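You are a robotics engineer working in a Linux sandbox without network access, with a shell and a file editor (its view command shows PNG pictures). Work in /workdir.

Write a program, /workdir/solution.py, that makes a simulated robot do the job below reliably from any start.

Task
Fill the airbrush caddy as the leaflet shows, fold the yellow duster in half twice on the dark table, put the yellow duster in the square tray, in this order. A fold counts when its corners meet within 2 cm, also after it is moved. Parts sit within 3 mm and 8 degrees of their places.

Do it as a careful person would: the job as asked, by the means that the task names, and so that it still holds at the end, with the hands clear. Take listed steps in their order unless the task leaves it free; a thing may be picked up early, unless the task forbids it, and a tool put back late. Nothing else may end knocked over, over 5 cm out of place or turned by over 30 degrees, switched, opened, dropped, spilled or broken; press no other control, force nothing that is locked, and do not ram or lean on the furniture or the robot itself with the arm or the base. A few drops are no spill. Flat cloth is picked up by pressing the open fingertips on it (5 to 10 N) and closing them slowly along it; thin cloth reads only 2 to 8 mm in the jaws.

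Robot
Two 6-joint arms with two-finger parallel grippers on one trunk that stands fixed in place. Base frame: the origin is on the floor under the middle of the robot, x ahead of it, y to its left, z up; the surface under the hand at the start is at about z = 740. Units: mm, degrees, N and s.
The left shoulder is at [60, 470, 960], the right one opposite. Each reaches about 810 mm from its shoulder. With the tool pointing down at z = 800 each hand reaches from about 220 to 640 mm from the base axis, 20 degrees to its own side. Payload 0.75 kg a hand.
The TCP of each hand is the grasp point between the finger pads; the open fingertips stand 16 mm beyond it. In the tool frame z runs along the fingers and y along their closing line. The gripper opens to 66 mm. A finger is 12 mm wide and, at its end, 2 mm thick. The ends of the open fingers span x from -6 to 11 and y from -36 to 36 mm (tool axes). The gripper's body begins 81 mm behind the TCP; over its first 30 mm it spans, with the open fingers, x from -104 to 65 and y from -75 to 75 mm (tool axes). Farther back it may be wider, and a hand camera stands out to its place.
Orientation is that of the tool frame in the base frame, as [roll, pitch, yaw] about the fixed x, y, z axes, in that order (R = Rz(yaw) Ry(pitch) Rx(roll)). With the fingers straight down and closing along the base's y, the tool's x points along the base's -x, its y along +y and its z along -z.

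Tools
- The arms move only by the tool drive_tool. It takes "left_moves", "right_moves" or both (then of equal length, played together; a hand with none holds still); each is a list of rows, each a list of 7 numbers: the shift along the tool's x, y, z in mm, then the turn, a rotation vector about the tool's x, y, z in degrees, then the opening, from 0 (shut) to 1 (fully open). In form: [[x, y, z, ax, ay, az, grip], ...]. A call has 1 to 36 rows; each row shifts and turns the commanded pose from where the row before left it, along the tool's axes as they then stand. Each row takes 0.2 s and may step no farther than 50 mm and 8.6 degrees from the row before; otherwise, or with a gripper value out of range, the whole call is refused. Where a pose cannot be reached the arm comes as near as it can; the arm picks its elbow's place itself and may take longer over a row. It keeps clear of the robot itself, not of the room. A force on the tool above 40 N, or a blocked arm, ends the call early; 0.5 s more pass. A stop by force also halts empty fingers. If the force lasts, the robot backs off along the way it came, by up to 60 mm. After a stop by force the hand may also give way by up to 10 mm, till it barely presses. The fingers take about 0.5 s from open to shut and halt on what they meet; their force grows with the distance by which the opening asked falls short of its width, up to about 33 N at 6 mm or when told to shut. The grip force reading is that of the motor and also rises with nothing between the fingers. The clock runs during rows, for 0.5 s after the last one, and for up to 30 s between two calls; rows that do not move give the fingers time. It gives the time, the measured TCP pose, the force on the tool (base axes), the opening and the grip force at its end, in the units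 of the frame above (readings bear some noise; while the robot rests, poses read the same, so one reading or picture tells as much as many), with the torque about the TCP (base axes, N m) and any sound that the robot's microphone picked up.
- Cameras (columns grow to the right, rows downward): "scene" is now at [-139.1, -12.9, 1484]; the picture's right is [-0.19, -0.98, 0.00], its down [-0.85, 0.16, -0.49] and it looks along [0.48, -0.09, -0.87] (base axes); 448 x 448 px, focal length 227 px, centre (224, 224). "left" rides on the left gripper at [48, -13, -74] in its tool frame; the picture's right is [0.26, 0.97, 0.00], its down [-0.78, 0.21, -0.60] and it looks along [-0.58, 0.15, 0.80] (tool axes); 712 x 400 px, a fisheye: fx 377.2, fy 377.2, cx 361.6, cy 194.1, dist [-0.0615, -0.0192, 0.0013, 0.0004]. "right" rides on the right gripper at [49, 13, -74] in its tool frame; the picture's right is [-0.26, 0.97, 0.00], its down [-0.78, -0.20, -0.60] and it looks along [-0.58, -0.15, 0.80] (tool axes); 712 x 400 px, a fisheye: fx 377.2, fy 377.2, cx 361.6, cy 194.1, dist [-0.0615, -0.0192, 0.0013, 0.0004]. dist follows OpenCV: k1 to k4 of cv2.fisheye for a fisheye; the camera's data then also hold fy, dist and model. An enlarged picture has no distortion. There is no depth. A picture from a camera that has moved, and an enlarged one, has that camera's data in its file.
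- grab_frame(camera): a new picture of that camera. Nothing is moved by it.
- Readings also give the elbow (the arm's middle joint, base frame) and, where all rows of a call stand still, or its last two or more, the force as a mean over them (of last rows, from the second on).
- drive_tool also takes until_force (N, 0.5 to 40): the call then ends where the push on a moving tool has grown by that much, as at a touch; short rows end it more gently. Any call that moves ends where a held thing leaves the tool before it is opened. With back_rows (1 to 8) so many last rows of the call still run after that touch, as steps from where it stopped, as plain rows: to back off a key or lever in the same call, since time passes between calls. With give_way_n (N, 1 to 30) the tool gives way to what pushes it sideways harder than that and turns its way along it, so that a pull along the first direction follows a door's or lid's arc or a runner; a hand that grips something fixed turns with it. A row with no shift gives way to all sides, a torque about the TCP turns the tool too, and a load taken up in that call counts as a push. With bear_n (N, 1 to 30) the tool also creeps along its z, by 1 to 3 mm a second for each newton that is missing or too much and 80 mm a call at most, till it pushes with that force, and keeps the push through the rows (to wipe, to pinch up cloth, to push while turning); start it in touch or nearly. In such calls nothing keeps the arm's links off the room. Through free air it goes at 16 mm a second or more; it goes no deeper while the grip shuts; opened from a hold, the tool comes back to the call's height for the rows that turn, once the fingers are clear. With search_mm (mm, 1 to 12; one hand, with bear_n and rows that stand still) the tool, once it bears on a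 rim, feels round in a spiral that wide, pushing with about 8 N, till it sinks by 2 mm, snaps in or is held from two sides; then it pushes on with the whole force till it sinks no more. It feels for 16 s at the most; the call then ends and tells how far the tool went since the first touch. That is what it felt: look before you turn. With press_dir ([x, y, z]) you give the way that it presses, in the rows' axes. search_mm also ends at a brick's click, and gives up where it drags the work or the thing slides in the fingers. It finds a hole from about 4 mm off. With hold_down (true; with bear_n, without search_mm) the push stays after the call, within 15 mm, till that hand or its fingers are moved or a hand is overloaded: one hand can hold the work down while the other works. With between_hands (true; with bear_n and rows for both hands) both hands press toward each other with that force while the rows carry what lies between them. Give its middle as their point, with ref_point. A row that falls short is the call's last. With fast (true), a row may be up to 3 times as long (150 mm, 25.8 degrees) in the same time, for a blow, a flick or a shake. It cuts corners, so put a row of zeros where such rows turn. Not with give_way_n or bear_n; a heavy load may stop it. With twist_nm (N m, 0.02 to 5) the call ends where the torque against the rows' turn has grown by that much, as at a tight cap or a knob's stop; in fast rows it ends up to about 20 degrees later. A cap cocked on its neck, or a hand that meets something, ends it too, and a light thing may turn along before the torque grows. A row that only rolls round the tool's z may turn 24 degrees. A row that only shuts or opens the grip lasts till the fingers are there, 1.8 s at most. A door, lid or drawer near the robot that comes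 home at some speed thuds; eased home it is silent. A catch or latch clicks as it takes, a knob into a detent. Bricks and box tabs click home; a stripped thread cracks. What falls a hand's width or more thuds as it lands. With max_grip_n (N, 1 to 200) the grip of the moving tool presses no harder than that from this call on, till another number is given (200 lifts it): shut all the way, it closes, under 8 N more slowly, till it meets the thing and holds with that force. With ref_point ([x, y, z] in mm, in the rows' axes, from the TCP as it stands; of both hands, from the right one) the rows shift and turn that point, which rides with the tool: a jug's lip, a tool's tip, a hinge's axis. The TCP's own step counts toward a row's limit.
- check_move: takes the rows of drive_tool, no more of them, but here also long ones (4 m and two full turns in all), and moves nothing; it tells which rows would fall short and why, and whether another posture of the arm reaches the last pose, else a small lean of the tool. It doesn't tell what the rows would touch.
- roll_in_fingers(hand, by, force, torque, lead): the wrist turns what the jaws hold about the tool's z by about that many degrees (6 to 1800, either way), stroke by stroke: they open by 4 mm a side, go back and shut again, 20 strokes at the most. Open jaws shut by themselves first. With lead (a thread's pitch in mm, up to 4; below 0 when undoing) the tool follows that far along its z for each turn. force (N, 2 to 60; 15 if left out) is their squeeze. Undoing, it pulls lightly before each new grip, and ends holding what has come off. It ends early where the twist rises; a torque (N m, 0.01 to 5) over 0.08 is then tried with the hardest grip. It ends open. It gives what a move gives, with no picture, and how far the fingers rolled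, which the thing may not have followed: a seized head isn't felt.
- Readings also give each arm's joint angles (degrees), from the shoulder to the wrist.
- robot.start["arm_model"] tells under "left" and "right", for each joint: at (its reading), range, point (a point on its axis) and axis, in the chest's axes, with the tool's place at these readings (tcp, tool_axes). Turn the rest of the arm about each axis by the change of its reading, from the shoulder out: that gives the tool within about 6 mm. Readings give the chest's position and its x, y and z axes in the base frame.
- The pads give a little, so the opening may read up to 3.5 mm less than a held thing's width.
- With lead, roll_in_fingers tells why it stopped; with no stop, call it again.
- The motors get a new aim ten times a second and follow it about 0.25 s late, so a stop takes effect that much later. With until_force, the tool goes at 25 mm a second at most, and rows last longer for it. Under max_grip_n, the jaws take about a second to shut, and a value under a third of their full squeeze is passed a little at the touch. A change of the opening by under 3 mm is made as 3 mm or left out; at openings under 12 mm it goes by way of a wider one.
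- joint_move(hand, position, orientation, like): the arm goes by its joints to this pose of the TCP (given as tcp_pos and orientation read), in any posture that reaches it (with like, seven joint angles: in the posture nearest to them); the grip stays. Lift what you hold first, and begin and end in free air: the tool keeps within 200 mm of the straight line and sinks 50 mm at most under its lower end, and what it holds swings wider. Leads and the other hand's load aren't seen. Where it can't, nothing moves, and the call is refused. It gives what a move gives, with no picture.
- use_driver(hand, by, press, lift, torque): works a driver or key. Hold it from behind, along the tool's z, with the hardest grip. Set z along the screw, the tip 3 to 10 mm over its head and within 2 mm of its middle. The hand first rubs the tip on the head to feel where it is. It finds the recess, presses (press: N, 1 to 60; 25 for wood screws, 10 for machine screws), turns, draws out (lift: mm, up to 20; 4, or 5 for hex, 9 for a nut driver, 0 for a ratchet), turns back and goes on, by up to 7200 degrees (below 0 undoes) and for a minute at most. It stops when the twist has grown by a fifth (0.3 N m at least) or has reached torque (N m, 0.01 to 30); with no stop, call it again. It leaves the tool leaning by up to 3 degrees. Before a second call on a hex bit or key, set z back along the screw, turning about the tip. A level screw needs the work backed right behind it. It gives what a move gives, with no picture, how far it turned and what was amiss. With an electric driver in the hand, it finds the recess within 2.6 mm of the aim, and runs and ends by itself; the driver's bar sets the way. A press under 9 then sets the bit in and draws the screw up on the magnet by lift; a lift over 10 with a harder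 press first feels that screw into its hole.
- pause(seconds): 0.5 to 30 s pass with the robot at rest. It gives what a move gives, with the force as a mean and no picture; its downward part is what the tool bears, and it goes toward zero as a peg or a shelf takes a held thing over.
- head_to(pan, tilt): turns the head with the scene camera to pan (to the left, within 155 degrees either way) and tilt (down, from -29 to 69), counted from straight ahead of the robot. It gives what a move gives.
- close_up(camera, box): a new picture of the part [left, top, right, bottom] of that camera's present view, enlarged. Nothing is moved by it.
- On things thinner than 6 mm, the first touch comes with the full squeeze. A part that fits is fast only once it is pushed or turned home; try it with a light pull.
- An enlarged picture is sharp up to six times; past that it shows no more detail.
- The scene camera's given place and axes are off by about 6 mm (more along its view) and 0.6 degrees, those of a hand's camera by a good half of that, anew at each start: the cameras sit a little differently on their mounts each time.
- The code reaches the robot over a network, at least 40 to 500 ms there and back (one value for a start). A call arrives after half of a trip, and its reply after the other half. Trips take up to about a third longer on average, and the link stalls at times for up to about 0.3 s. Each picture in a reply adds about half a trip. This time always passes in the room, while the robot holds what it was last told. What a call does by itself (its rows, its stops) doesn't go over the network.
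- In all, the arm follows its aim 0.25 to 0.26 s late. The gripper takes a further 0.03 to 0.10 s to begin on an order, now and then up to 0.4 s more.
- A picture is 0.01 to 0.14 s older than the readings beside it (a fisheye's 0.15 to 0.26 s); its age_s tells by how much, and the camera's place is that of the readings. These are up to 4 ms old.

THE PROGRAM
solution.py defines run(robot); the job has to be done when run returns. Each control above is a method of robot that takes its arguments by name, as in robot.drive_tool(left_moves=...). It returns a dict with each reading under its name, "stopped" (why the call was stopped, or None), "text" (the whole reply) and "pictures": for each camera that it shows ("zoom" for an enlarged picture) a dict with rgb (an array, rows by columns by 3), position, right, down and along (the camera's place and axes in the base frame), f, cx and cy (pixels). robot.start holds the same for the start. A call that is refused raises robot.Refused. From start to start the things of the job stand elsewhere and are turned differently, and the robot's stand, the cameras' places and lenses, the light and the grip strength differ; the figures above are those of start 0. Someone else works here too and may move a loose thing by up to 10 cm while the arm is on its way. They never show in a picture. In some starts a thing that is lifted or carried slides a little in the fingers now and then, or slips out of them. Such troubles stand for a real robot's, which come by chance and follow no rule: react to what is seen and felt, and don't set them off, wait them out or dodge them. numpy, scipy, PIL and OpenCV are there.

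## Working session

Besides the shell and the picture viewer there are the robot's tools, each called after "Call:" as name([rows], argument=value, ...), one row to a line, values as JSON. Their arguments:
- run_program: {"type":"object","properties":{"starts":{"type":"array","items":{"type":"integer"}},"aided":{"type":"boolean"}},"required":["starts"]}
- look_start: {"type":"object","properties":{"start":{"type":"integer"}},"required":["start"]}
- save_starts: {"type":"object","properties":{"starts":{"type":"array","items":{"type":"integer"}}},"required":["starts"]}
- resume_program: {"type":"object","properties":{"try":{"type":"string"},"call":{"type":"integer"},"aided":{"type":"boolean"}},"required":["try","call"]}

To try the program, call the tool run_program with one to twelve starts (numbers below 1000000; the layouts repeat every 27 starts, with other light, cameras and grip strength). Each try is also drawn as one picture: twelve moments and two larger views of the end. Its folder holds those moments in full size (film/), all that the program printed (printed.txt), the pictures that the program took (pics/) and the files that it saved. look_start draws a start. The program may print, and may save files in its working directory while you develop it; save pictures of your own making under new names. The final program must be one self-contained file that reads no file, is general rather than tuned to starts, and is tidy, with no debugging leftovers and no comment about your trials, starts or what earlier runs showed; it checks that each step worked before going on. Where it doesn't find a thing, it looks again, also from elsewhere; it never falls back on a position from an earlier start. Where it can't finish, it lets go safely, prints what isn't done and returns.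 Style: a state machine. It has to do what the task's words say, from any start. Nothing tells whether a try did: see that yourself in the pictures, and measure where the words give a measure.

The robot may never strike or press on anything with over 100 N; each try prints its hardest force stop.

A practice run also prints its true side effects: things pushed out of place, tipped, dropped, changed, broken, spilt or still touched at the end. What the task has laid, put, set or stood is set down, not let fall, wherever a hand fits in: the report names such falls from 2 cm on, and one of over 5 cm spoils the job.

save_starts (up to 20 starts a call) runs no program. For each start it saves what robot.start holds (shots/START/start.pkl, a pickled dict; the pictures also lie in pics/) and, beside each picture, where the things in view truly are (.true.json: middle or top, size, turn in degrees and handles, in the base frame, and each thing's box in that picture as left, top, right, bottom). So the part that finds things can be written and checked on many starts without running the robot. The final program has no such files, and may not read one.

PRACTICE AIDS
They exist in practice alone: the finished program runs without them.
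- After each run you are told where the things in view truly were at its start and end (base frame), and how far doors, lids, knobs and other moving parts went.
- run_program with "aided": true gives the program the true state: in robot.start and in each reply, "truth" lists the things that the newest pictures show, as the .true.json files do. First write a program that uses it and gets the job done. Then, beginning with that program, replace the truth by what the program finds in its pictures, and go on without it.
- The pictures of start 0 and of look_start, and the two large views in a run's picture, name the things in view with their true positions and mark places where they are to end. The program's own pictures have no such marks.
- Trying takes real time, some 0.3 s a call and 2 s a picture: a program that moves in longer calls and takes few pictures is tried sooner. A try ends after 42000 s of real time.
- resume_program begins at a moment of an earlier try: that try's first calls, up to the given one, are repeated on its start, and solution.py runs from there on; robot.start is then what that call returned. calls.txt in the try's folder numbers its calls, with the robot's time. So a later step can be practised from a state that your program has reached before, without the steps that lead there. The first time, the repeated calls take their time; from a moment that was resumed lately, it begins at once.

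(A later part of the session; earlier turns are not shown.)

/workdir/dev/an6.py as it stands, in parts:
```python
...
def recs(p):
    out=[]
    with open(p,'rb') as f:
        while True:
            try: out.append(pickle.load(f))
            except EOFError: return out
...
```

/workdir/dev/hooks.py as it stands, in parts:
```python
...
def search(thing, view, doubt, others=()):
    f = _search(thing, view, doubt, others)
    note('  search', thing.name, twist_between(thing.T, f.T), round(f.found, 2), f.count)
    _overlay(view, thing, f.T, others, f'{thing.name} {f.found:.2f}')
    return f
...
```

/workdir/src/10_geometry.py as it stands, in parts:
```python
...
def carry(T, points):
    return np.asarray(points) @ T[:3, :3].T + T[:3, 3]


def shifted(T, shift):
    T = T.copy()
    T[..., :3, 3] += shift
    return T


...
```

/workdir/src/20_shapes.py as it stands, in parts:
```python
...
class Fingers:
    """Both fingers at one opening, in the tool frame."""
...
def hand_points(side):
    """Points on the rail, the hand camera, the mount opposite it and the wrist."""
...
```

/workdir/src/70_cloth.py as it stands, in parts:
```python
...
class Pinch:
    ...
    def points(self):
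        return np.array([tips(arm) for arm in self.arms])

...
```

View /workdir/dev/a.png

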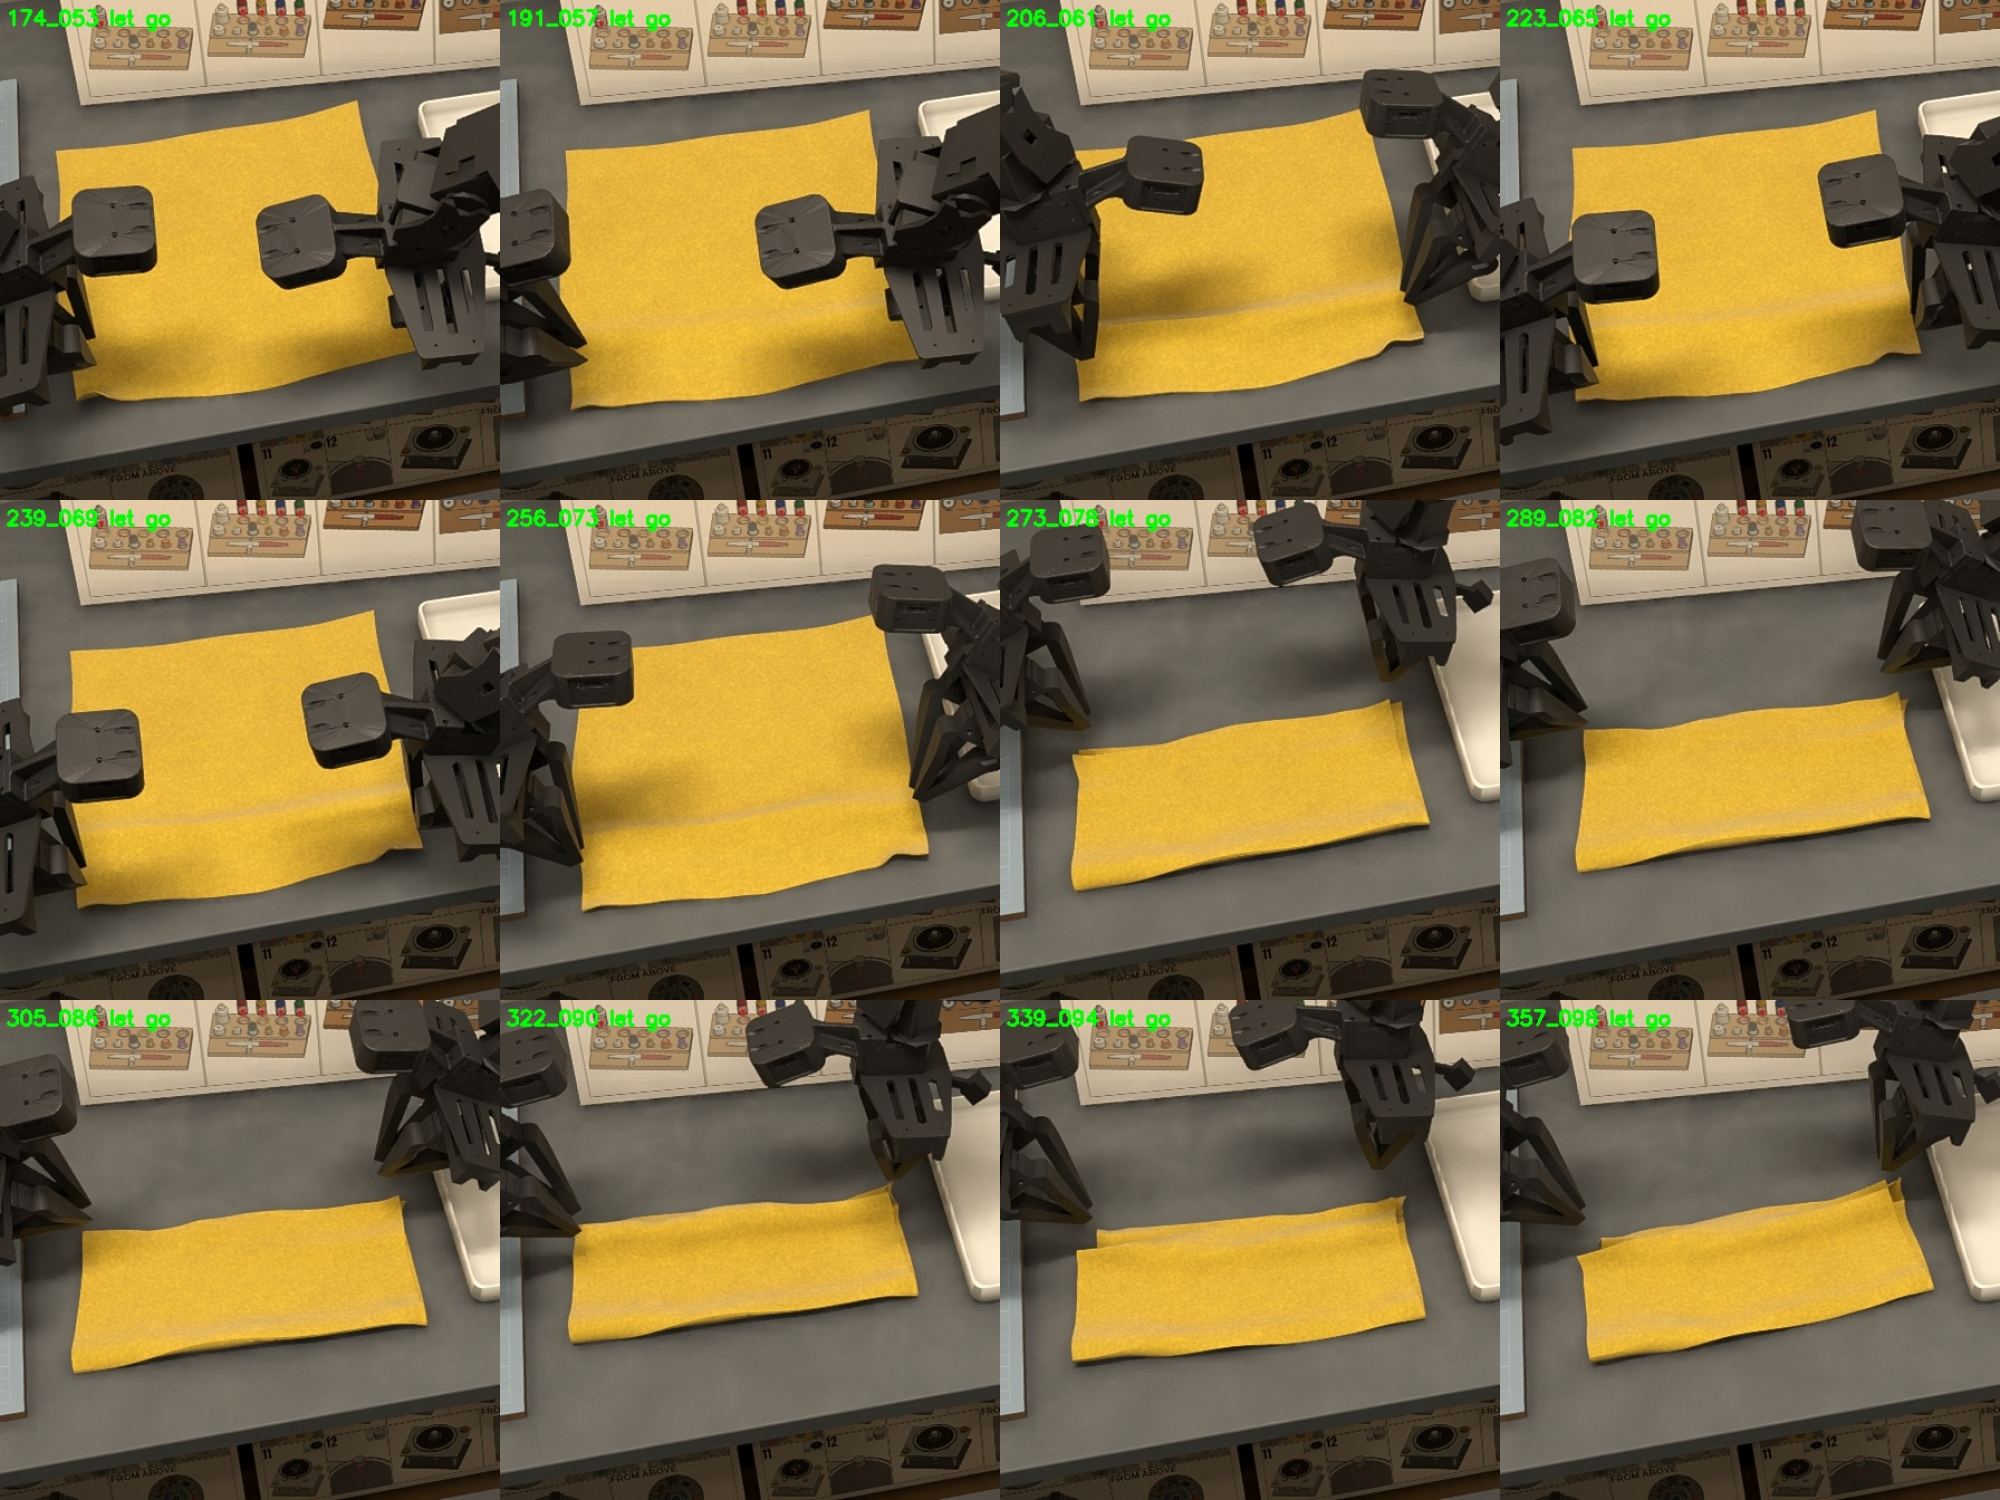

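```bash
cd /workdir/dev; cat > an7.py <<'E'
from an6 import *
n=np.linalg.norm
for r in R:
    if r['tag']!='one' or r['opening']<44: continue
    for h,(k,f) in enumerate([(2,1),(3,0)]):
        a=r['ahead']; o=r['out'][h]
        b,H,A=r['before'],r['held'],r['after']
        e=A[k]-r['let'][h]
        print(f"{r['run']:>3}.{r['i']}{'LR'[h]} o{r['opening']} t{r['tilt']:2d} s{r['share']:.1f} f{r['force']:.1f} j{r['jaws'][h]:4.1f} r{r['rtilt']:3d} st{r['stroke']:2d}/{r['release']} len before {(b[k]-b[f])@a:4.0f} after {(A[k]-A[f])@a:4.0f} z{A[k][2]-741:3.0f}| far moved in grab {(H[f]-b[f])@a:4.0f} in drop {(A[f]-H[f])@a:4.0f} | closed-edge {(r['closed'][h]-r['edges'][h])@a:4.0f} let-closed {(r['let'][h]-r['closed'][h])@a:4.0f} | tips-far {(r['let'][h]-A[f])@a:4.0f} A {e@a:3.0f} Hz {H[k][2]-r['at'][h][2]:3.0f} lat {e@o-r['inset'][h]:3.0f} l{r['attitudes'][h][0]:3.0f}")
E
python an7.py
```

```text
107.5L o44 t12 s1.0 f2.0 j 0.9 r-25 st20/20 len before  256 after  257 z  2| far moved in grab   -0 in drop    4 | closed-edge  -26 let-closed   16 | tips-far  242 A  15 Hz  -1 lat -14 l 20
107.5R o44 t12 s1.0 f2.0 j 2.0 r-25 st20/20 len before  254 after  237 z  5| far moved in grab    2 in drop   27 | closed-edge  -31 let-closed   29 | tips-far  223 A  14 Hz   9 lat   8 l-20
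117.2L o56 t12 s1.0 f1.0 j 1.8 r-25 st 0/12 len before  257 after  250 z  8| far moved in grab    0 in drop    2 | closed-edge  -47 let-closed   26 | tips-far  235 A  15 Hz  14 lat  -2 l  8
117.2R o56 t12 s1.0 f1.0 j 1.8 r-25 st 0/12 len before  257 after  249 z 11| far moved in grab    0 in drop   -4 | closed-edge  -46 let-closed   25 | tips-far  240 A   9 Hz   4 lat  -2 l-36
117.5L o44 t12 s1.0 f2.0 j 1.8 r-25 st 0/12 len before  253 after  257 z  5| far moved in grab   -3 in drop    3 | closed-edge  -17 let-closed    2 | tips-far  238 A  19 Hz  10 lat  -3 l 20
117.5R o44 t12 s1.0 f2.0 j 1.8 r-25 st 0/12 len before  252 after  255 z 12| far moved in grab    9 in drop   -5 | closed-edge  -32 let-closed   15 | tips-far  232 A  23 Hz  17 lat   1 l-36
120.0L o56 t12 s1.0 f1.0 j 2.3 r-25 st 0/12 len before  263 after  249 z  8| far moved in grab   -1 in drop   29 | closed-edge  -48 let-closed   34 | tips-far  221 A  28 Hz   2 lat  -6 l 16
120.0R o56 t12 s1.0 f1.0 j 2.3 r-25 st 0/12 len before  263 after  243 z  2| far moved in grab   20 in drop   22 | closed-edge  -46 let-closed   33 | tips-far  208 A  35 Hz  -1 lat  -4 l-32
120.4L o44 t12 s1.0 f2.0 j 2.3 r-25 st 0/12 len before  226 after  225 z  0| far moved in grab  -11 in drop   13 | closed-edge  -35 let-closed   10 | tips-far  200 A  25 Hz  -0 lat  -4 l 16
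120.4R o44 t12 s1.0 f2.0 j 2.0 r-25 st 0/12 len before  203 after  167 z  5| far moved in grab    1 in drop   31 | closed-edge  -35 let-closed   33 | tips-far  170 A  -3 Hz -17 lat  -3 l-16
120.5L o44 t12 s1.0 f3.5 j 2.3 r  0 st12/20 len before  225 after  216 z  1| far moved in grab   -3 in drop    9 | closed-edge  -30 let-closed    9 | tips-far  198 A  18 Hz  -1 lat   2 l 32
120.5R o44 t12 s1.0 f3.5 j 1.7 r  0 st12/20 len before  167 after  181 z  0| far moved in grab   -0 in drop   31 | closed-edge  -28 let-closed   35 | tips-far  142 A  39 Hz -23 lat -11 l-32
120.6L o44 t 8 s1.0 f2.0 j 2.6 r  0 st 0/20 len before  216 after  207 z  0| far moved in grab   -5 in drop    3 | closed-edge  -34 let-closed   14 | tips-far  199 A   9 Hz  -2 lat  -0 l 24
120.6R o44 t 8 s1.0 f2.0 j 2.9 r  0 st 0/20 len before  181 after  149 z  5| far moved in grab    2 in drop    0 | closed-edge  -34 let-closed   -7 | tips-far  139 A  11 Hz -18 lat  -7 l-12
120.8L o50 t 8 s1.0 f2.0 j 2.0 r  0 st 0/20 len before  198 after  184 z  0| far moved in grab  -11 in drop   24 | closed-edge  -40 let-closed   27 | tips-far  173 A  12 Hz -21 lat  -3 l 24
120.8R o50 t 8 s1.0 f2.0 j 2.0 r  0 st 0/20 len before  148 after  121 z  2| far moved in grab    4 in drop   32 | closed-edge  -39 let-closed   42 | tips-far  116 A   5 Hz -14 lat  -2 l-12
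134.0L o44 t 0 s1.4 f2.0 j 2.7 r  0 st12/12 len before  263 after  252 z  0| far moved in grab    4 in drop   15 | closed-edge  -47 let-closed   34 | tips-far  232 A  20 Hz   1 lat  -1 l  8
134.0R o44 t 0 s1.4 f2.0 j 2.5 r  0 st12/12 len before  263 after  248 z  0| far moved in grab   -1 in drop   30 | closed-edge  -49 let-closed   38 | tips-far  223 A  25 Hz  -6 lat  -7 l -8
134.4L o56 t 6 s0.0 f3.5 j 2.9 r 20 st 0/20 len before  244 after  210 z  7| far moved in grab   37 in drop  -12 | closed-edge    1 let-closed  -29 | tips-far  191 A  20 Hz   9 lat -10 l 36
134.4R o56 t 6 s0.0 f3.5 j 2.3 r 20 st 0/20 len before  244 after  237 z  3| far moved in grab   29 in drop  -15 | closed-edge    2 let-closed  -27 | tips-far  205 A  32 Hz   3 lat  -1 l -8
134.5L o56 t12 s1.0 f3.5 j 2.7 r  0 st20/12 len before  210 after  210 z  8| far moved in grab   -0 in drop   18 | closed-edge  -41 let-closed   22 | tips-far  173 A  36 Hz  15 lat -10 l 36
134.5R o56 t12 s1.0 f3.5 j 3.2 r  0 st20/12 len before  237 after  217 z  2| far moved in grab   13 in drop   14 | closed-edge  -41 let-closed   16 | tips-far  184 A  33 Hz -11 lat   1 l-36
 36.1L o56 t 0 s1.0 f3.5 j 2.9 r  0 st12/12 len before  262 after  255 z  0| far moved in grab    5 in drop   17 | closed-edge  -46 let-closed   24 | tips-far  217 A  38 Hz  -2 lat  -9 l 36
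 36.1R o56 t 0 s1.0 f3.5 j 7.8 r  0 st12/12 len before  254 after  226 z 57| far moved in grab    0 in drop   43 | closed-edge  -44 let-closed   40 | tips-far  206 A  19 Hz   7 lat -10 l-20
 36.3L o44 t12 s1.4 f1.0 j 2.1 r  0 st12/20 len before  257 after  253 z  1| far moved in grab  -11 in drop   -2 | closed-edge  -44 let-closed   10 | tips-far  236 A  17 Hz   2 lat  -9 l 16
 36.3R o44 t12 s1.4 f1.0 j 2.7 r  0 st12/20 len before  246 after  242 z 11| far moved in grab  -23 in drop    5 | closed-edge  -48 let-closed    3 | tips-far  218 A  24 Hz  13 lat  -2 l-16
 36.4L o56 t 0 s1.0 f2.0 j 2.5 r-25 st 0/20 len before  253 after  252 z  0| far moved in grab    6 in drop   20 | closed-edge  -44 let-closed   23 | tips-far  206 A  46 Hz   0 lat -11 l 12
 36.4R o56 t 0 s1.0 f2.0 j 4.4 r-25 st 0/20 len before  242 after  226 z  9| far moved in grab    3 in drop   15 | closed-edge  -46 let-closed   23 | tips-far  201 A  25 Hz  14 lat   1 l -8
 36.5L o44 t 3 s1.0 f3.5 j 1.9 r 20 st12/20 len before  238 after  243 z  3| far moved in grab   28 in drop  -53 | closed-edge  -22 let-closed  -49 | tips-far  192 A  51 Hz -24 lat  -5 l 36
 36.5R o44 t 3 s1.0 f3.5 j 4.4 r 20 st12/20 len before  230 after  234 z  7| far moved in grab    1 in drop    2 | closed-edge  -30 let-closed    2 | tips-far  198 A  35 Hz  11 lat -11 l -8
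 39.1L o44 t 0 s0.0 f3.5 j 1.9 r-25 st12/20 len before  259 after  260 z  1| far moved in grab   35 in drop   -1 | closed-edge   -0 let-closed  -13 | tips-far  212 A  48 Hz   3 lat  -7 l 16
 39.1R o44 t 0 s0.0 f3.5 j 2.9 r-25 st12/20 len before  259 after  224 z  0| far moved in grab   45 in drop    2 | closed-edge    1 let-closed  -10 | tips-far  203 A  22 Hz  -0 lat  -3 l -8
 39.2L o44 t 6 s1.0 f1.0 j 2.1 r  4 st 0/12 len before  260 after  250 z  0| far moved in grab   15 in drop  -10 | closed-edge  -29 let-closed  -12 | tips-far  213 A  37 Hz   0 lat -13 l 28
 39.2R o44 t 6 s1.0 f1.0 j 4.0 r  4 st 0/12 len before  224 after  189 z 48| far moved in grab   -5 in drop   19 | closed-edge  -32 let-closed   17 | tips-far  195 A  -6 Hz  -2 lat  -5 l-36
 39.3L o44 t 0 s1.0 f3.5 j 2.5 r-25 st20/20 len before  250 after  232 z  3| far moved in grab    2 in drop    4 | closed-edge  -30 let-closed  -13 | tips-far  202 A  30 Hz   2 lat -13 l 12
 39.3R o44 t 0 s1.0 f3.5 j 1.9 r-25 st20/20 len before  189 after  196 z  0| far moved in grab   18 in drop   33 | closed-edge  -29 let-closed   31 | tips-far  141 A  55 Hz -19 lat   6 l -8
 39.4L o44 t 3 s1.0 f3.5 j 2.5 r-25 st 0/12 len before  232 after  247 z  0| far moved in grab   -2 in drop   -9 | closed-edge  -31 let-closed    1 | tips-far  213 A  35 Hz   4 lat -11 l 36
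 39.4R o44 t 3 s1.0 f3.5 j 6.8 r-25 st 0/12 len before  197 after  149 z 52| far moved in grab    0 in drop   -8 | closed-edge  -32 let-closed  -26 | tips-far  146 A   3 Hz  -4 lat   3 l -8
 39.5L o56 t 6 s0.5 f1.0 j 2.5 r  0 st20/12 len before  247 after  228 z 49| far moved in grab    6 in drop    1 | closed-edge  -21 let-closed  -14 | tips-far  206 A  22 Hz   3 lat  -0 l  8
 39.5R o56 t 6 s0.5 f1.0 j 1.8 r  0 st20/12 len before  149 after  175 z 18| far moved in grab  -20 in drop    9 | closed-edge  -22 let-closed   20 | tips-far  158 A  17 Hz  -4 lat  -9 l -8
 39.6L o44 t 8 s1.0 f2.0 j 0.0 r  0 st12/20 len before  228 after  248 z  0| far moved in grab   -3 in drop    6 | closed-edge  -33 let-closed    9 | tips-far  201 A  48 Hz -19 lat  -6 l 24
 39.6R o44 t 8 s1.0 f2.0 j 3.1 r  0 st12/20 len before  175 after  180 z  0| far moved in grab   -7 in drop   10 | closed-edge  -33 let-closed   14 | tips-far  153 A  27 Hz   0 lat  -7 l-12
 39.8L o50 t 8 s1.0 f2.0 j 2.2 r  4 st 0/20 len before  232 after  229 z  0| far moved in grab   -9 in drop    3 | closed-edge  -41 let-closed   10 | tips-far  206 A  22 Hz  -0 lat -10 l 24
 39.8R o50 t 8 s1.0 f2.0 j 3.8 r  4 st 0/20 len before  160 after  121 z  0| far moved in grab  -11 in drop   18 | closed-edge  -39 let-closed   34 | tips-far  148 A -27 Hz -23 lat -12 l-12
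 53.0L o56 t 0 s1.0 f1.0 j 2.4 r 20 st20/12 len before  263 after  219 z  0| far moved in grab    1 in drop   36 | closed-edge  -46 let-closed   36 | tips-far  216 A   3 Hz  -0 lat  -1 l 28
 53.0R o56 t 0 s1.0 f1.0 j 2.6 r 20 st20/12 len before  263 after  245 z  1| far moved in grab    0 in drop   28 | closed-edge  -48 let-closed   35 | tips-far  222 A  23 Hz  -3 lat   0 l-32
 53.1L o56 t20 s1.0 f3.5 j 2.6 r 20 st 0/20 len before  219 after  233 z  0| far moved in grab   -3 in drop   40 | closed-edge  -44 let-closed   41 | tips-far  178 A  55 Hz -16 lat  -8 l 20
 53.1R o56 t20 s1.0 f3.5 j 2.1 r 20 st 0/20 len before  245 after  228 z  1| far moved in grab   10 in drop   -2 | closed-edge  -42 let-closed   20 | tips-far  215 A  13 Hz  -0 lat  -2 l -4
 53.2L o44 t20 s1.4 f2.0 j 2.2 r  0 st12/20 len before  233 after  208 z  1| far moved in grab    2 in drop   -7 | closed-edge  -46 let-closed   -8 | tips-far  185 A  24 Hz  -1 lat  -5 l 20
 53.2R o44 t20 s1.4 f2.0 j 2.2 r  0 st12/20 len before  228 after  228 z  0| far moved in grab   -6 in drop    1 | closed-edge  -46 let-closed   32 | tips-far  219 A   9 Hz  -1 lat  -8 l -8
 53.3L o44 t20 s1.0 f2.0 j 7.7 r  0 st 0/20 len before  208 after  202 z  0| far moved in grab   -9 in drop    3 | closed-edge  -31 let-closed    7 | tips-far  190 A  12 Hz  -0 lat  -3 l 20
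 53.3R o44 t20 s1.0 f2.0 j 2.6 r  0 st 0/20 len before  228 after  241 z  1| far moved in grab   -7 in drop   -1 | closed-edge  -33 let-closed   26 | tips-far  229 A  12 Hz  -1 lat   1 l-32
 53.4L o44 t20 s0.5 f1.0 j 0.0 r-25 st12/12 len before  202 after  196 z  0| far moved in grab   -0 in drop   -0 | closed-edge  -18 let-closed    7 | tips-far  191 A   5 Hz -24 lat  -9 l 36
 53.4R o44 t20 s0.5 f1.0 j 2.2 r-25 st12/12 len before  241 after  243 z  1| far moved in grab    3 in drop    5 | closed-edge  -15 let-closed    2 | tips-far  220 A  24 Hz  -0 lat  -2 l -4
 63.3L o56 t12 s1.0 f1.0 j 2.4 r 20 st 0/12 len before  258 after  238 z  5| far moved in grab   -2 in drop   27 | closed-edge  -44 let-closed   19 | tips-far  209 A  28 Hz   9 lat -17 l 12
 63.3R o56 t12 s1.0 f1.0 j 2.4 r 20 st 0/12 len before  229 after  223 z 16| far moved in grab    7 in drop   31 | closed-edge  -43 let-closed   36 | tips-far  184 A  39 Hz  -6 lat  -2 l -8
 63.5L o56 t12 s1.0 f2.0 j 2.8 r  0 st 0/12 len before  244 after  237 z 11| far moved in grab   -5 in drop   19 | closed-edge  -44 let-closed   26 | tips-far  212 A  25 Hz  10 lat   8 l 36
 63.5R o56 t12 s1.0 f2.0 j 2.0 r  0 st 0/12 len before  209 after  180 z 17| far moved in grab    5 in drop   23 | closed-edge  -44 let-closed   26 | tips-far  163 A  17 Hz  -1 lat -35 l-16
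 66.3L o44 t 0 s1.0 f1.0 j 2.9 r  0 st12/12 len before  260 after  241 z  1| far moved in grab    8 in drop    5 | closed-edge  -36 let-closed    7 | tips-far  219 A  22 Hz  -0 lat  -7 l 12
 66.3R o44 t 0 s1.0 f1.0 j 2.5 r  0 st12/12 len before  235 after  220 z  0| far moved in grab   13 in drop   14 | closed-edge  -34 let-closed   19 | tips-far  194 A  26 Hz   4 lat  -2 l -8
 66.4L o56 t12 s1.4 f1.0 j 2.1 r  4 st 0/12 len before  241 after  207 z  1| far moved in grab   -6 in drop   40 | closed-edge  -67 let-closed   43 | tips-far  183 A  24 Hz  10 lat  -3 l  8
 66.4R o56 t12 s1.4 f1.0 j 3.6 r  4 st 0/12 len before  220 after  177 z 56| far moved in grab  -25 in drop   35 | closed-edge  -56 let-closed   29 | tips-far  183 A  -5 Hz   1 lat  -3 l-32
 66.6L o44 t 8 s1.0 f2.0 j 2.1 r  4 st 0/12 len before  206 after  183 z  3| far moved in grab   -8 in drop   11 | closed-edge  -33 let-closed   12 | tips-far  181 A   1 Hz -20 lat   5 l 24
 66.6R o44 t 8 s1.0 f2.0 j 2.1 r  4 st 0/12 len before  177 after  136 z  0| far moved in grab   -7 in drop   46 | closed-edge  -29 let-closed   44 | tips-far  153 A -17 Hz -23 lat  -4 l-12
 66.8L o50 t 8 s1.0 f2.0 j 2.1 r  0 st20/20 len before  165 after  107 z  0| far moved in grab   -9 in drop   62 | closed-edge  -39 let-closed   58 | tips-far  132 A -25 Hz -19 lat   3 l 28
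 66.8R o50 t 8 s1.0 f2.0 j 0.0 r  0 st20/20 len before  137 after  142 z  0| far moved in grab  -47 in drop   12 | closed-edge  -40 let-closed   80 | tips-far  213 A -71 Hz -22 lat -15 l-12
 80.0L o44 t30 s1.0 f1.0 j 0.0 r-25 st12/12 len before  263 after  262 z  2| far moved in grab   -2 in drop    2 | closed-edge  -35 let-closed   20 | tips-far  248 A  14 Hz -10 lat   1 l  8
 80.0R o44 t30 s1.0 f1.0 j 1.0 r-25 st12/12 len before  263 after  257 z  0| far moved in grab    0 in drop    2 | closed-edge  -36 let-closed   22 | tips-far  247 A  10 Hz -23 lat  -4 l-12
 80.3L o56 t 6 s1.4 f3.5 j 2.2 r-25 st20/20 len before  249 after  248 z  1| far moved in grab   -5 in drop   -8 | closed-edge  -61 let-closed   28 | tips-far  228 A  20 Hz   1 lat  -6 l 20
 80.3R o56 t 6 s1.4 f3.5 j 2.0 r-25 st20/20 len before  252 after  249 z  1| far moved in grab  -19 in drop   13 | closed-edge  -66 let-closed   40 | tips-far  233 A  16 Hz   1 lat   1 l-20
 80.4L o44 t 0 s1.4 f3.5 j 2.0 r 20 st20/20 len before  248 after  244 z  0| far moved in grab   -1 in drop   13 | closed-edge  -45 let-closed   28 | tips-far  219 A  25 Hz  11 lat  -1 l  8
 80.4R o44 t 0 s1.4 f3.5 j 3.0 r 20 st20/20 len before  249 after  239 z  0| far moved in grab   -3 in drop   25 | closed-edge  -49 let-closed   35 | tips-far  212 A  27 Hz  -3 lat  -4 l-36
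 90.1L o56 t12 s1.0 f3.5 j 1.8 r  0 st12/12 len before  256 after  258 z  7| far moved in grab   -7 in drop   12 | closed-edge  -44 let-closed   41 | tips-far  248 A  10 Hz  11 lat   4 l 20
 90.1R o56 t12 s1.0 f3.5 j 0.0 r  0 st12/12 len before  261 after  260 z  0| far moved in grab    7 in drop   -5 | closed-edge  -45 let-closed   25 | tips-far  238 A  21 Hz -17 lat -19 l -8
 90.3L o44 t30 s1.0 f1.0 j 1.6 r  0 st12/20 len before  255 after  258 z  7| far moved in grab   -0 in drop    7 | closed-edge  -32 let-closed   27 | tips-far  244 A  15 Hz  10 lat  -1 l  8
 90.3R o44 t30 s1.0 f1.0 j 2.2 r  0 st12/20 len before  259 after  247 z  1| far moved in grab   -1 in drop    3 | closed-edge  -31 let-closed    7 | tips-far  233 A  14 Hz  -1 lat  -5 l -8
 90.4L o56 t12 s1.0 f3.5 j 1.6 r  0 st 0/12 len before  258 after  254 z  5| far moved in grab    2 in drop   -2 | closed-edge  -44 let-closed   30 | tips-far  244 A  10 Hz   9 lat  -7 l 20
 90.4R o56 t12 s1.0 f3.5 j 2.7 r  0 st 0/12 len before  247 after  248 z  1| far moved in grab   -5 in drop    1 | closed-edge  -34 let-closed   18 | tips-far  235 A  12 Hz   1 lat  -3 l -8
 93.1L o44 t12 s1.0 f3.5 j 2.0 r  4 st20/20 len before  259 after  257 z  0| far moved in grab    1 in drop   -1 | closed-edge  -31 let-closed   13 | tips-far  241 A  16 Hz  -0 lat  -5 l 16
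 93.1R o44 t12 s1.0 f3.5 j 1.6 r  4 st20/20 len before  256 after  260 z 10| far moved in grab   -2 in drop    2 | closed-edge  -30 let-closed   26 | tips-far  252 A   8 Hz  10 lat   3 l -8
 93.4L o56 t 0 s1.0 f3.5 j 3.1 r  0 st12/20 len before  256 after  245 z  0| far moved in grab    2 in drop   18 | closed-edge  -44 let-closed   27 | tips-far  220 A  26 Hz  10 lat  -3 l 16
 93.4R o56 t 0 s1.0 f3.5 j 2.7 r  0 st12/20 len before  257 after  232 z 11| far moved in grab    5 in drop   34 | closed-edge  -43 let-closed   30 | tips-far  206 A  26 Hz  16 lat  -6 l -8
```

```bash
cd /workdir/dev; cat > an8.py <<'E'
from an6 import *
import re
rows=[]
for p in sorted(glob.glob('/workdir/runs/018_*/body.pkl')):
    for T,y,z,yaw,tilt,text in recs(p):
        rows.append((int(z),int(yaw),int(tilt),int(y),text))
print(rows[0][4][:1500]); print(rows[5][4][:800])
E
python an8.py
```

```text
every row is in reach
left hand would fall short: row 20, 21, 22, 23, 24, 25, 26, 27, 28, 29 (row 20: the arm would meet the robot's body; short by 6.0 mm and 0.0 degrees; no clear posture reaches the last pose from here)
```

```bash
cd /workdir/dev; cat > an8.py <<'E'
from an6 import *
from lib import *
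import re
rows=[]
for p in sorted(glob.glob('/workdir/runs/018_*/body.pkl')):
    for T,y,z,yaw,tilt,text in recs(p):
        m=re.search(r'row (\d+): ([^;]*);',text)
        if m and 'body' not in m[2] and 'itself' not in m[2]: why=m[2][:40]
        else: why=''
        k=int(m[1]) if m else 30
        x=400-8*(k-2)   # last good row
        P=carry(shifted(T,X*(x-400)),np.vstack([Fingers(66).points(),hand_points(1)]))
        i=P[:,0].argmin(); wrist=carry(shifted(T,X*(x-400)),(0,0,-200))
        rows.append((int(z),int(yaw),int(tilt),int(y),x,P[i].round(),wrist.round(),why))
seen=set()
for r in sorted(rows,key=lambda r:r[:4]):
    if r[:4] in seen: continue
    seen.add(r[:4])
    if r[0]<1000 or r[1]==90: print(*r)
E
head -20 lib.py; python an8.py
```

```text
import glob,os,sys,pickle,json
os.environ.setdefault('OPENBLAS_NUM_THREADS','1')
exec(compile(''.join(open(f).read() for f in sorted(glob.glob('/workdir/src/*.py'))),'/workdir/dev/_all.py','exec'))
np.set_printoptions(linewidth=200,suppress=True,precision=2)
def draw(view,things,others=(),k=1,box=None):
    im=cv2.resize((255*(view.rgb[:,:,::-1]/255)**.75).astype('u1'),None,fx=k,fy=k,interpolation=cv2.INTER_CUBIC)
    for t in things:
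        p,tg=view.outline(t,[o for o in list(things)+list(others) if o is not t])
        for u,v in view.project(carry(t.T,p))*k-.5: cv2.circle(im,(int(u*16),int(v*16)),14,(255,0,255),-1,cv2.LINE_AA,4)
    if box is not None:
        b=(np.array(box)*k).astype(int); im=im[max(b[1],0):b[3],max(b[0],0):b[2]]
    return im
def sheet(ims,cols,size,path='/workdir/dev/a.png'):
    ims=[cv2.resize(i,size,interpolation=cv2.INTER_AREA) for i in ims]; ims+=[ims[0]*0]*(-len(ims)%cols)
    cv2.imwrite(path,np.vstack([np.hstack(ims[i:i+cols]) for i in range(0,len(ims),cols)]))
def truth(s):
    th={}
    for c in ['scene','left','right']:
        for t in json.load(open(f'/workdir/shots/{s%27}/pics/000_{c}.true.json'))['things']: th[t['name']]=t
    return th
748 0 0 -60 232 [168. -48. 853.] [236.  14. 951.] 
748 0 0 0 232 [168.  12. 853.] [236.  74. 951.] 
748 0 15 0 264 [174.  12. 833.] [215.  74. 945.] 
748 0 15 100 264 [174. 112. 833.] [215. 174. 945.] 
748 0 15 200 264 [174. 212. 833.] [215. 274. 945.] 
748 0 30 -60 280 [148. -13. 923.] [182.  14. 926.] 
748 0 30 0 280 [148.  47. 923.] [182.  74. 926.] 
748 0 30 100 280 [148. 147. 923.] [182. 174. 926.] 
748 0 30 200 408 [276. 247. 923.] [310. 274. 926.] the arm can't take that pose from this p
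748 0 45 -60 320 [147. -13. 883.] [179.  14. 894.] 
748 0 45 0 320 [147.  47. 883.] [179.  74. 894.] 
748 0 45 100 312 [139. 147. 883.] [171. 174. 894.] 
748 90 0 -60 256 [180.  -3. 830.] [256.  17. 950.] 
748 90 0 0 256 [180.  57. 830.] [256.  77. 950.] 
748 90 0 100 256 [180. 157. 830.] [256. 177. 950.] 
748 90 0 200 256 [180. 257. 830.] [256. 277. 950.] 
748 90 15 0 280 [174.  12. 851.] [228.  77. 943.] 
748 90 15 100 280 [174. 112. 851.] [228. 177. 943.] 
748 90 15 200 280 [174. 212. 851.] [228. 277. 943.] 
748 90 30 0 408 [274.  51. 921.] [307.  77. 923.] joint 6 at its end (1 is at the shoulder
748 90 30 100 408 [274. 151. 921.] [307. 177. 923.] joint 6 at its end (1 is at the shoulder
748 90 45 -60 408 [234.  -9. 880.] [265.  17. 891.] joint 6 at its end (1 is at the shoulder
748 90 45 0 408 [234.  51. 880.] [265.  77. 891.] joint 6 at its end (1 is at the shoulder
748 90 45 100 408 [234. 151. 880.] [265. 177. 891.] the arm can't take that pose from this p
748 90 45 200 408 [234. 251. 880.] [265. 277. 891.] joint 4 at its end (1 is at the shoulder
748 180 0 -60 208 [ 90.   6. 867.] [204.  14. 951.] 
748 180 0 0 208 [ 90.  66. 867.] [204.  74. 951.] 
748 180 0 100 208 [ 90. 166. 867.] [204. 174. 951.] 
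748 180 15 0 328 [180.  26. 846.] [272.  74. 943.] 
748 180 15 100 408 [260. 126. 846.] [352. 174. 943.] joint 6 at its end (1 is at the shoulder
748 180 15 200 408 [260. 226. 846.] [352. 274. 943.] joint 6 at its end (1 is at the shoulder
748 180 30 -60 408 [240. -34. 805.] [303.  14. 922.] joint 6 at its end (1 is at the shoulder
748 180 30 0 408 [240.  26. 805.] [303.  74. 922.] joint 6 at its end (1 is at the shoulder
748 180 30 100 408 [240. 126. 805.] [303. 174. 922.] the arm can't take that pose from this p
748 180 30 200 408 [240. 226. 805.] [303. 274. 922.] joint 4 at its end (1 is at the shoulder
748 180 45 -60 408 [230. -13. 878.] [262.  14. 889.] joint 4 at its end (1 is at the shoulder
748 180 45 0 408 [230.  47. 878.] [262.  74. 889.] joint 4 at its end (1 is at the shoulder
748 180 45 100 408 [230. 147. 878.] [262. 174. 889.] joint 4 at its end (1 is at the shoulder
748 180 45 200 408 [230. 247. 878.] [262. 274. 889.] joint 4 at its end (1 is at the shoulder
748 270 0 0 256 [180.   9. 848.] [256.  71. 952.] 
748 270 0 100 256 [180. 109. 848.] [256. 171. 952.] 
748 270 0 200 256 [180. 209. 848.] [256. 271. 952.] 
748 270 15 -60 280 [173. -55. 853.] [227.  11. 945.] 
748 270 15 0 280 [173.   5. 853.] [227.  71. 945.] 
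748 270 15 100 280 [173. 105. 853.] [227. 171. 945.] 
748 270 15 200 280 [173. 205. 853.] [227. 271. 945.] joint 6 at its end (1 is at the shoulder
748 270 30 -60 304 [168. -16. 923.] [202.  11. 925.] 
748 270 45 100 320 [144. 144. 882.] [176. 171. 892.] 
748 270 45 200 320 [144. 244. 882.] [176. 271. 892.] 
870 0 0 -60 176 [112. -48. 975.] [ 180.   14. 1073.] 
870 0 0 100 176 [112. 112. 975.] [ 180.  174. 1073.] 
870 0 0 200 176 [112. 212. 975.] [ 180.  274. 1073.] 
870 0 15 100 176 [ 86. 112. 955.] [ 127.  174. 1067.] 
870 0 15 200 176 [ 86. 212. 955.] [ 127.  274. 1067.] 
870 0 30 -60 176 [  44.  -13. 1045.] [  78.   14. 1048.] 
870 0 30 100 176 [  44.  147. 1045.] [  78.  174. 1048.] 
870 0 30 200 176 [  44.  247. 1045.] [  78.  274. 1048.] 
870 0 45 200 176 [   3.  247. 1005.] [  35.  274. 1016.] 
870 90 0 -60 176 [100.  -3. 952.] [ 176.   17. 1072.] 
870 90 0 100 176 [100. 157. 952.] [ 176.  177. 1072.] 
870 90 0 200 176 [100. 257. 952.] [ 176.  277. 1072.] 
870 90 15 -60 192 [ 86. -48. 973.] [ 140.   17. 1065.] joint 6 at its end (1 is at the shoulder
870 90 30 0 336 [ 202.   51. 1043.] [ 235.   77. 1045.] joint 6 at its end (1 is at the shoulder
870 90 30 200 312 [ 178.  251. 1043.] [ 211.  277. 1045.] joint 6 at its end (1 is at the shoulder
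870 90 45 -60 408 [ 234.   -9. 1002.] [ 265.   17. 1013.] joint 6 at its end (1 is at the shoulder
870 90 45 0 408 [ 234.   51. 1002.] [ 265.   77. 1013.] joint 6 at its end (1 is at the shoulder
870 90 45 100 408 [ 234.  151. 1002.] [ 265.  177. 1013.] joint 6 at its end (1 is at the shoulder
870 90 45 200 408 [ 234.  251. 1002.] [ 265.  277. 1013.] the arm can't take that pose from this p
870 180 0 100 176 [ 58. 166. 989.] [ 172.  174. 1073.] 
870 180 15 200 408 [260. 226. 968.] [ 352.  274. 1065.] joint 6 at its end (1 is at the shoulder
870 180 30 0 408 [240.  26. 927.] [ 303.   74. 1044.] joint 6 at its end (1 is at the shoulder
870 180 45 0 408 [ 230.   47. 1000.] [ 262.   74. 1011.] joint 6 at its end (1 is at the shoulder
870 180 45 100 176 [  -2.  147. 1000.] [  30.  174. 1011.] 
870 270 0 200 176 [100. 209. 970.] [ 176.  271. 1074.] 
870 270 15 -60 176 [ 69. -55. 975.] [ 123.   11. 1067.] 
870 270 15 0 176 [ 69.   5. 975.] [ 123.   71. 1067.] 
870 270 15 200 176 [ 69. 205. 975.] [ 123.  271. 1067.] 
870 270 30 0 176 [  40.   44. 1045.] [  74.   71. 1047.] 
870 270 30 100 176 [  40.  144. 1045.] [  74.  171. 1047.] 
870 270 45 -60 176 [  -0.  -16. 1004.] [  32.   11. 1014.] 
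870 270 45 0 176 [  -0.   44. 1004.] [  32.   71. 1014.] 
870 270 45 100 176 [  -0.  144. 1004.] [  32.  171. 1014.] 
1000 90 0 -60 408 [ 332.   -3. 1082.] [ 408.   17. 1202.] the arm is stretched
1000 90 0 0 176 [ 100.   57. 1082.] [ 176.   77. 1202.] 
1000 90 0 100 176 [ 100.  157. 1082.] [ 176.  177. 1202.] 
1000 90 15 -60 176 [  70.  -48. 1103.] [ 124.   17. 1195.] 
1000 90 30 0 240 [ 106.   51. 1173.] [ 139.   77. 1175.] joint 6 at its end (1 is at the shoulder
1000 90 30 100 232 [  98.  151. 1173.] [ 131.  177. 1175.] joint 6 at its end (1 is at the shoulder
1000 90 30 200 200 [  66.  251. 1173.] [  99.  277. 1175.] joint 6 at its end (1 is at the shoulder
```

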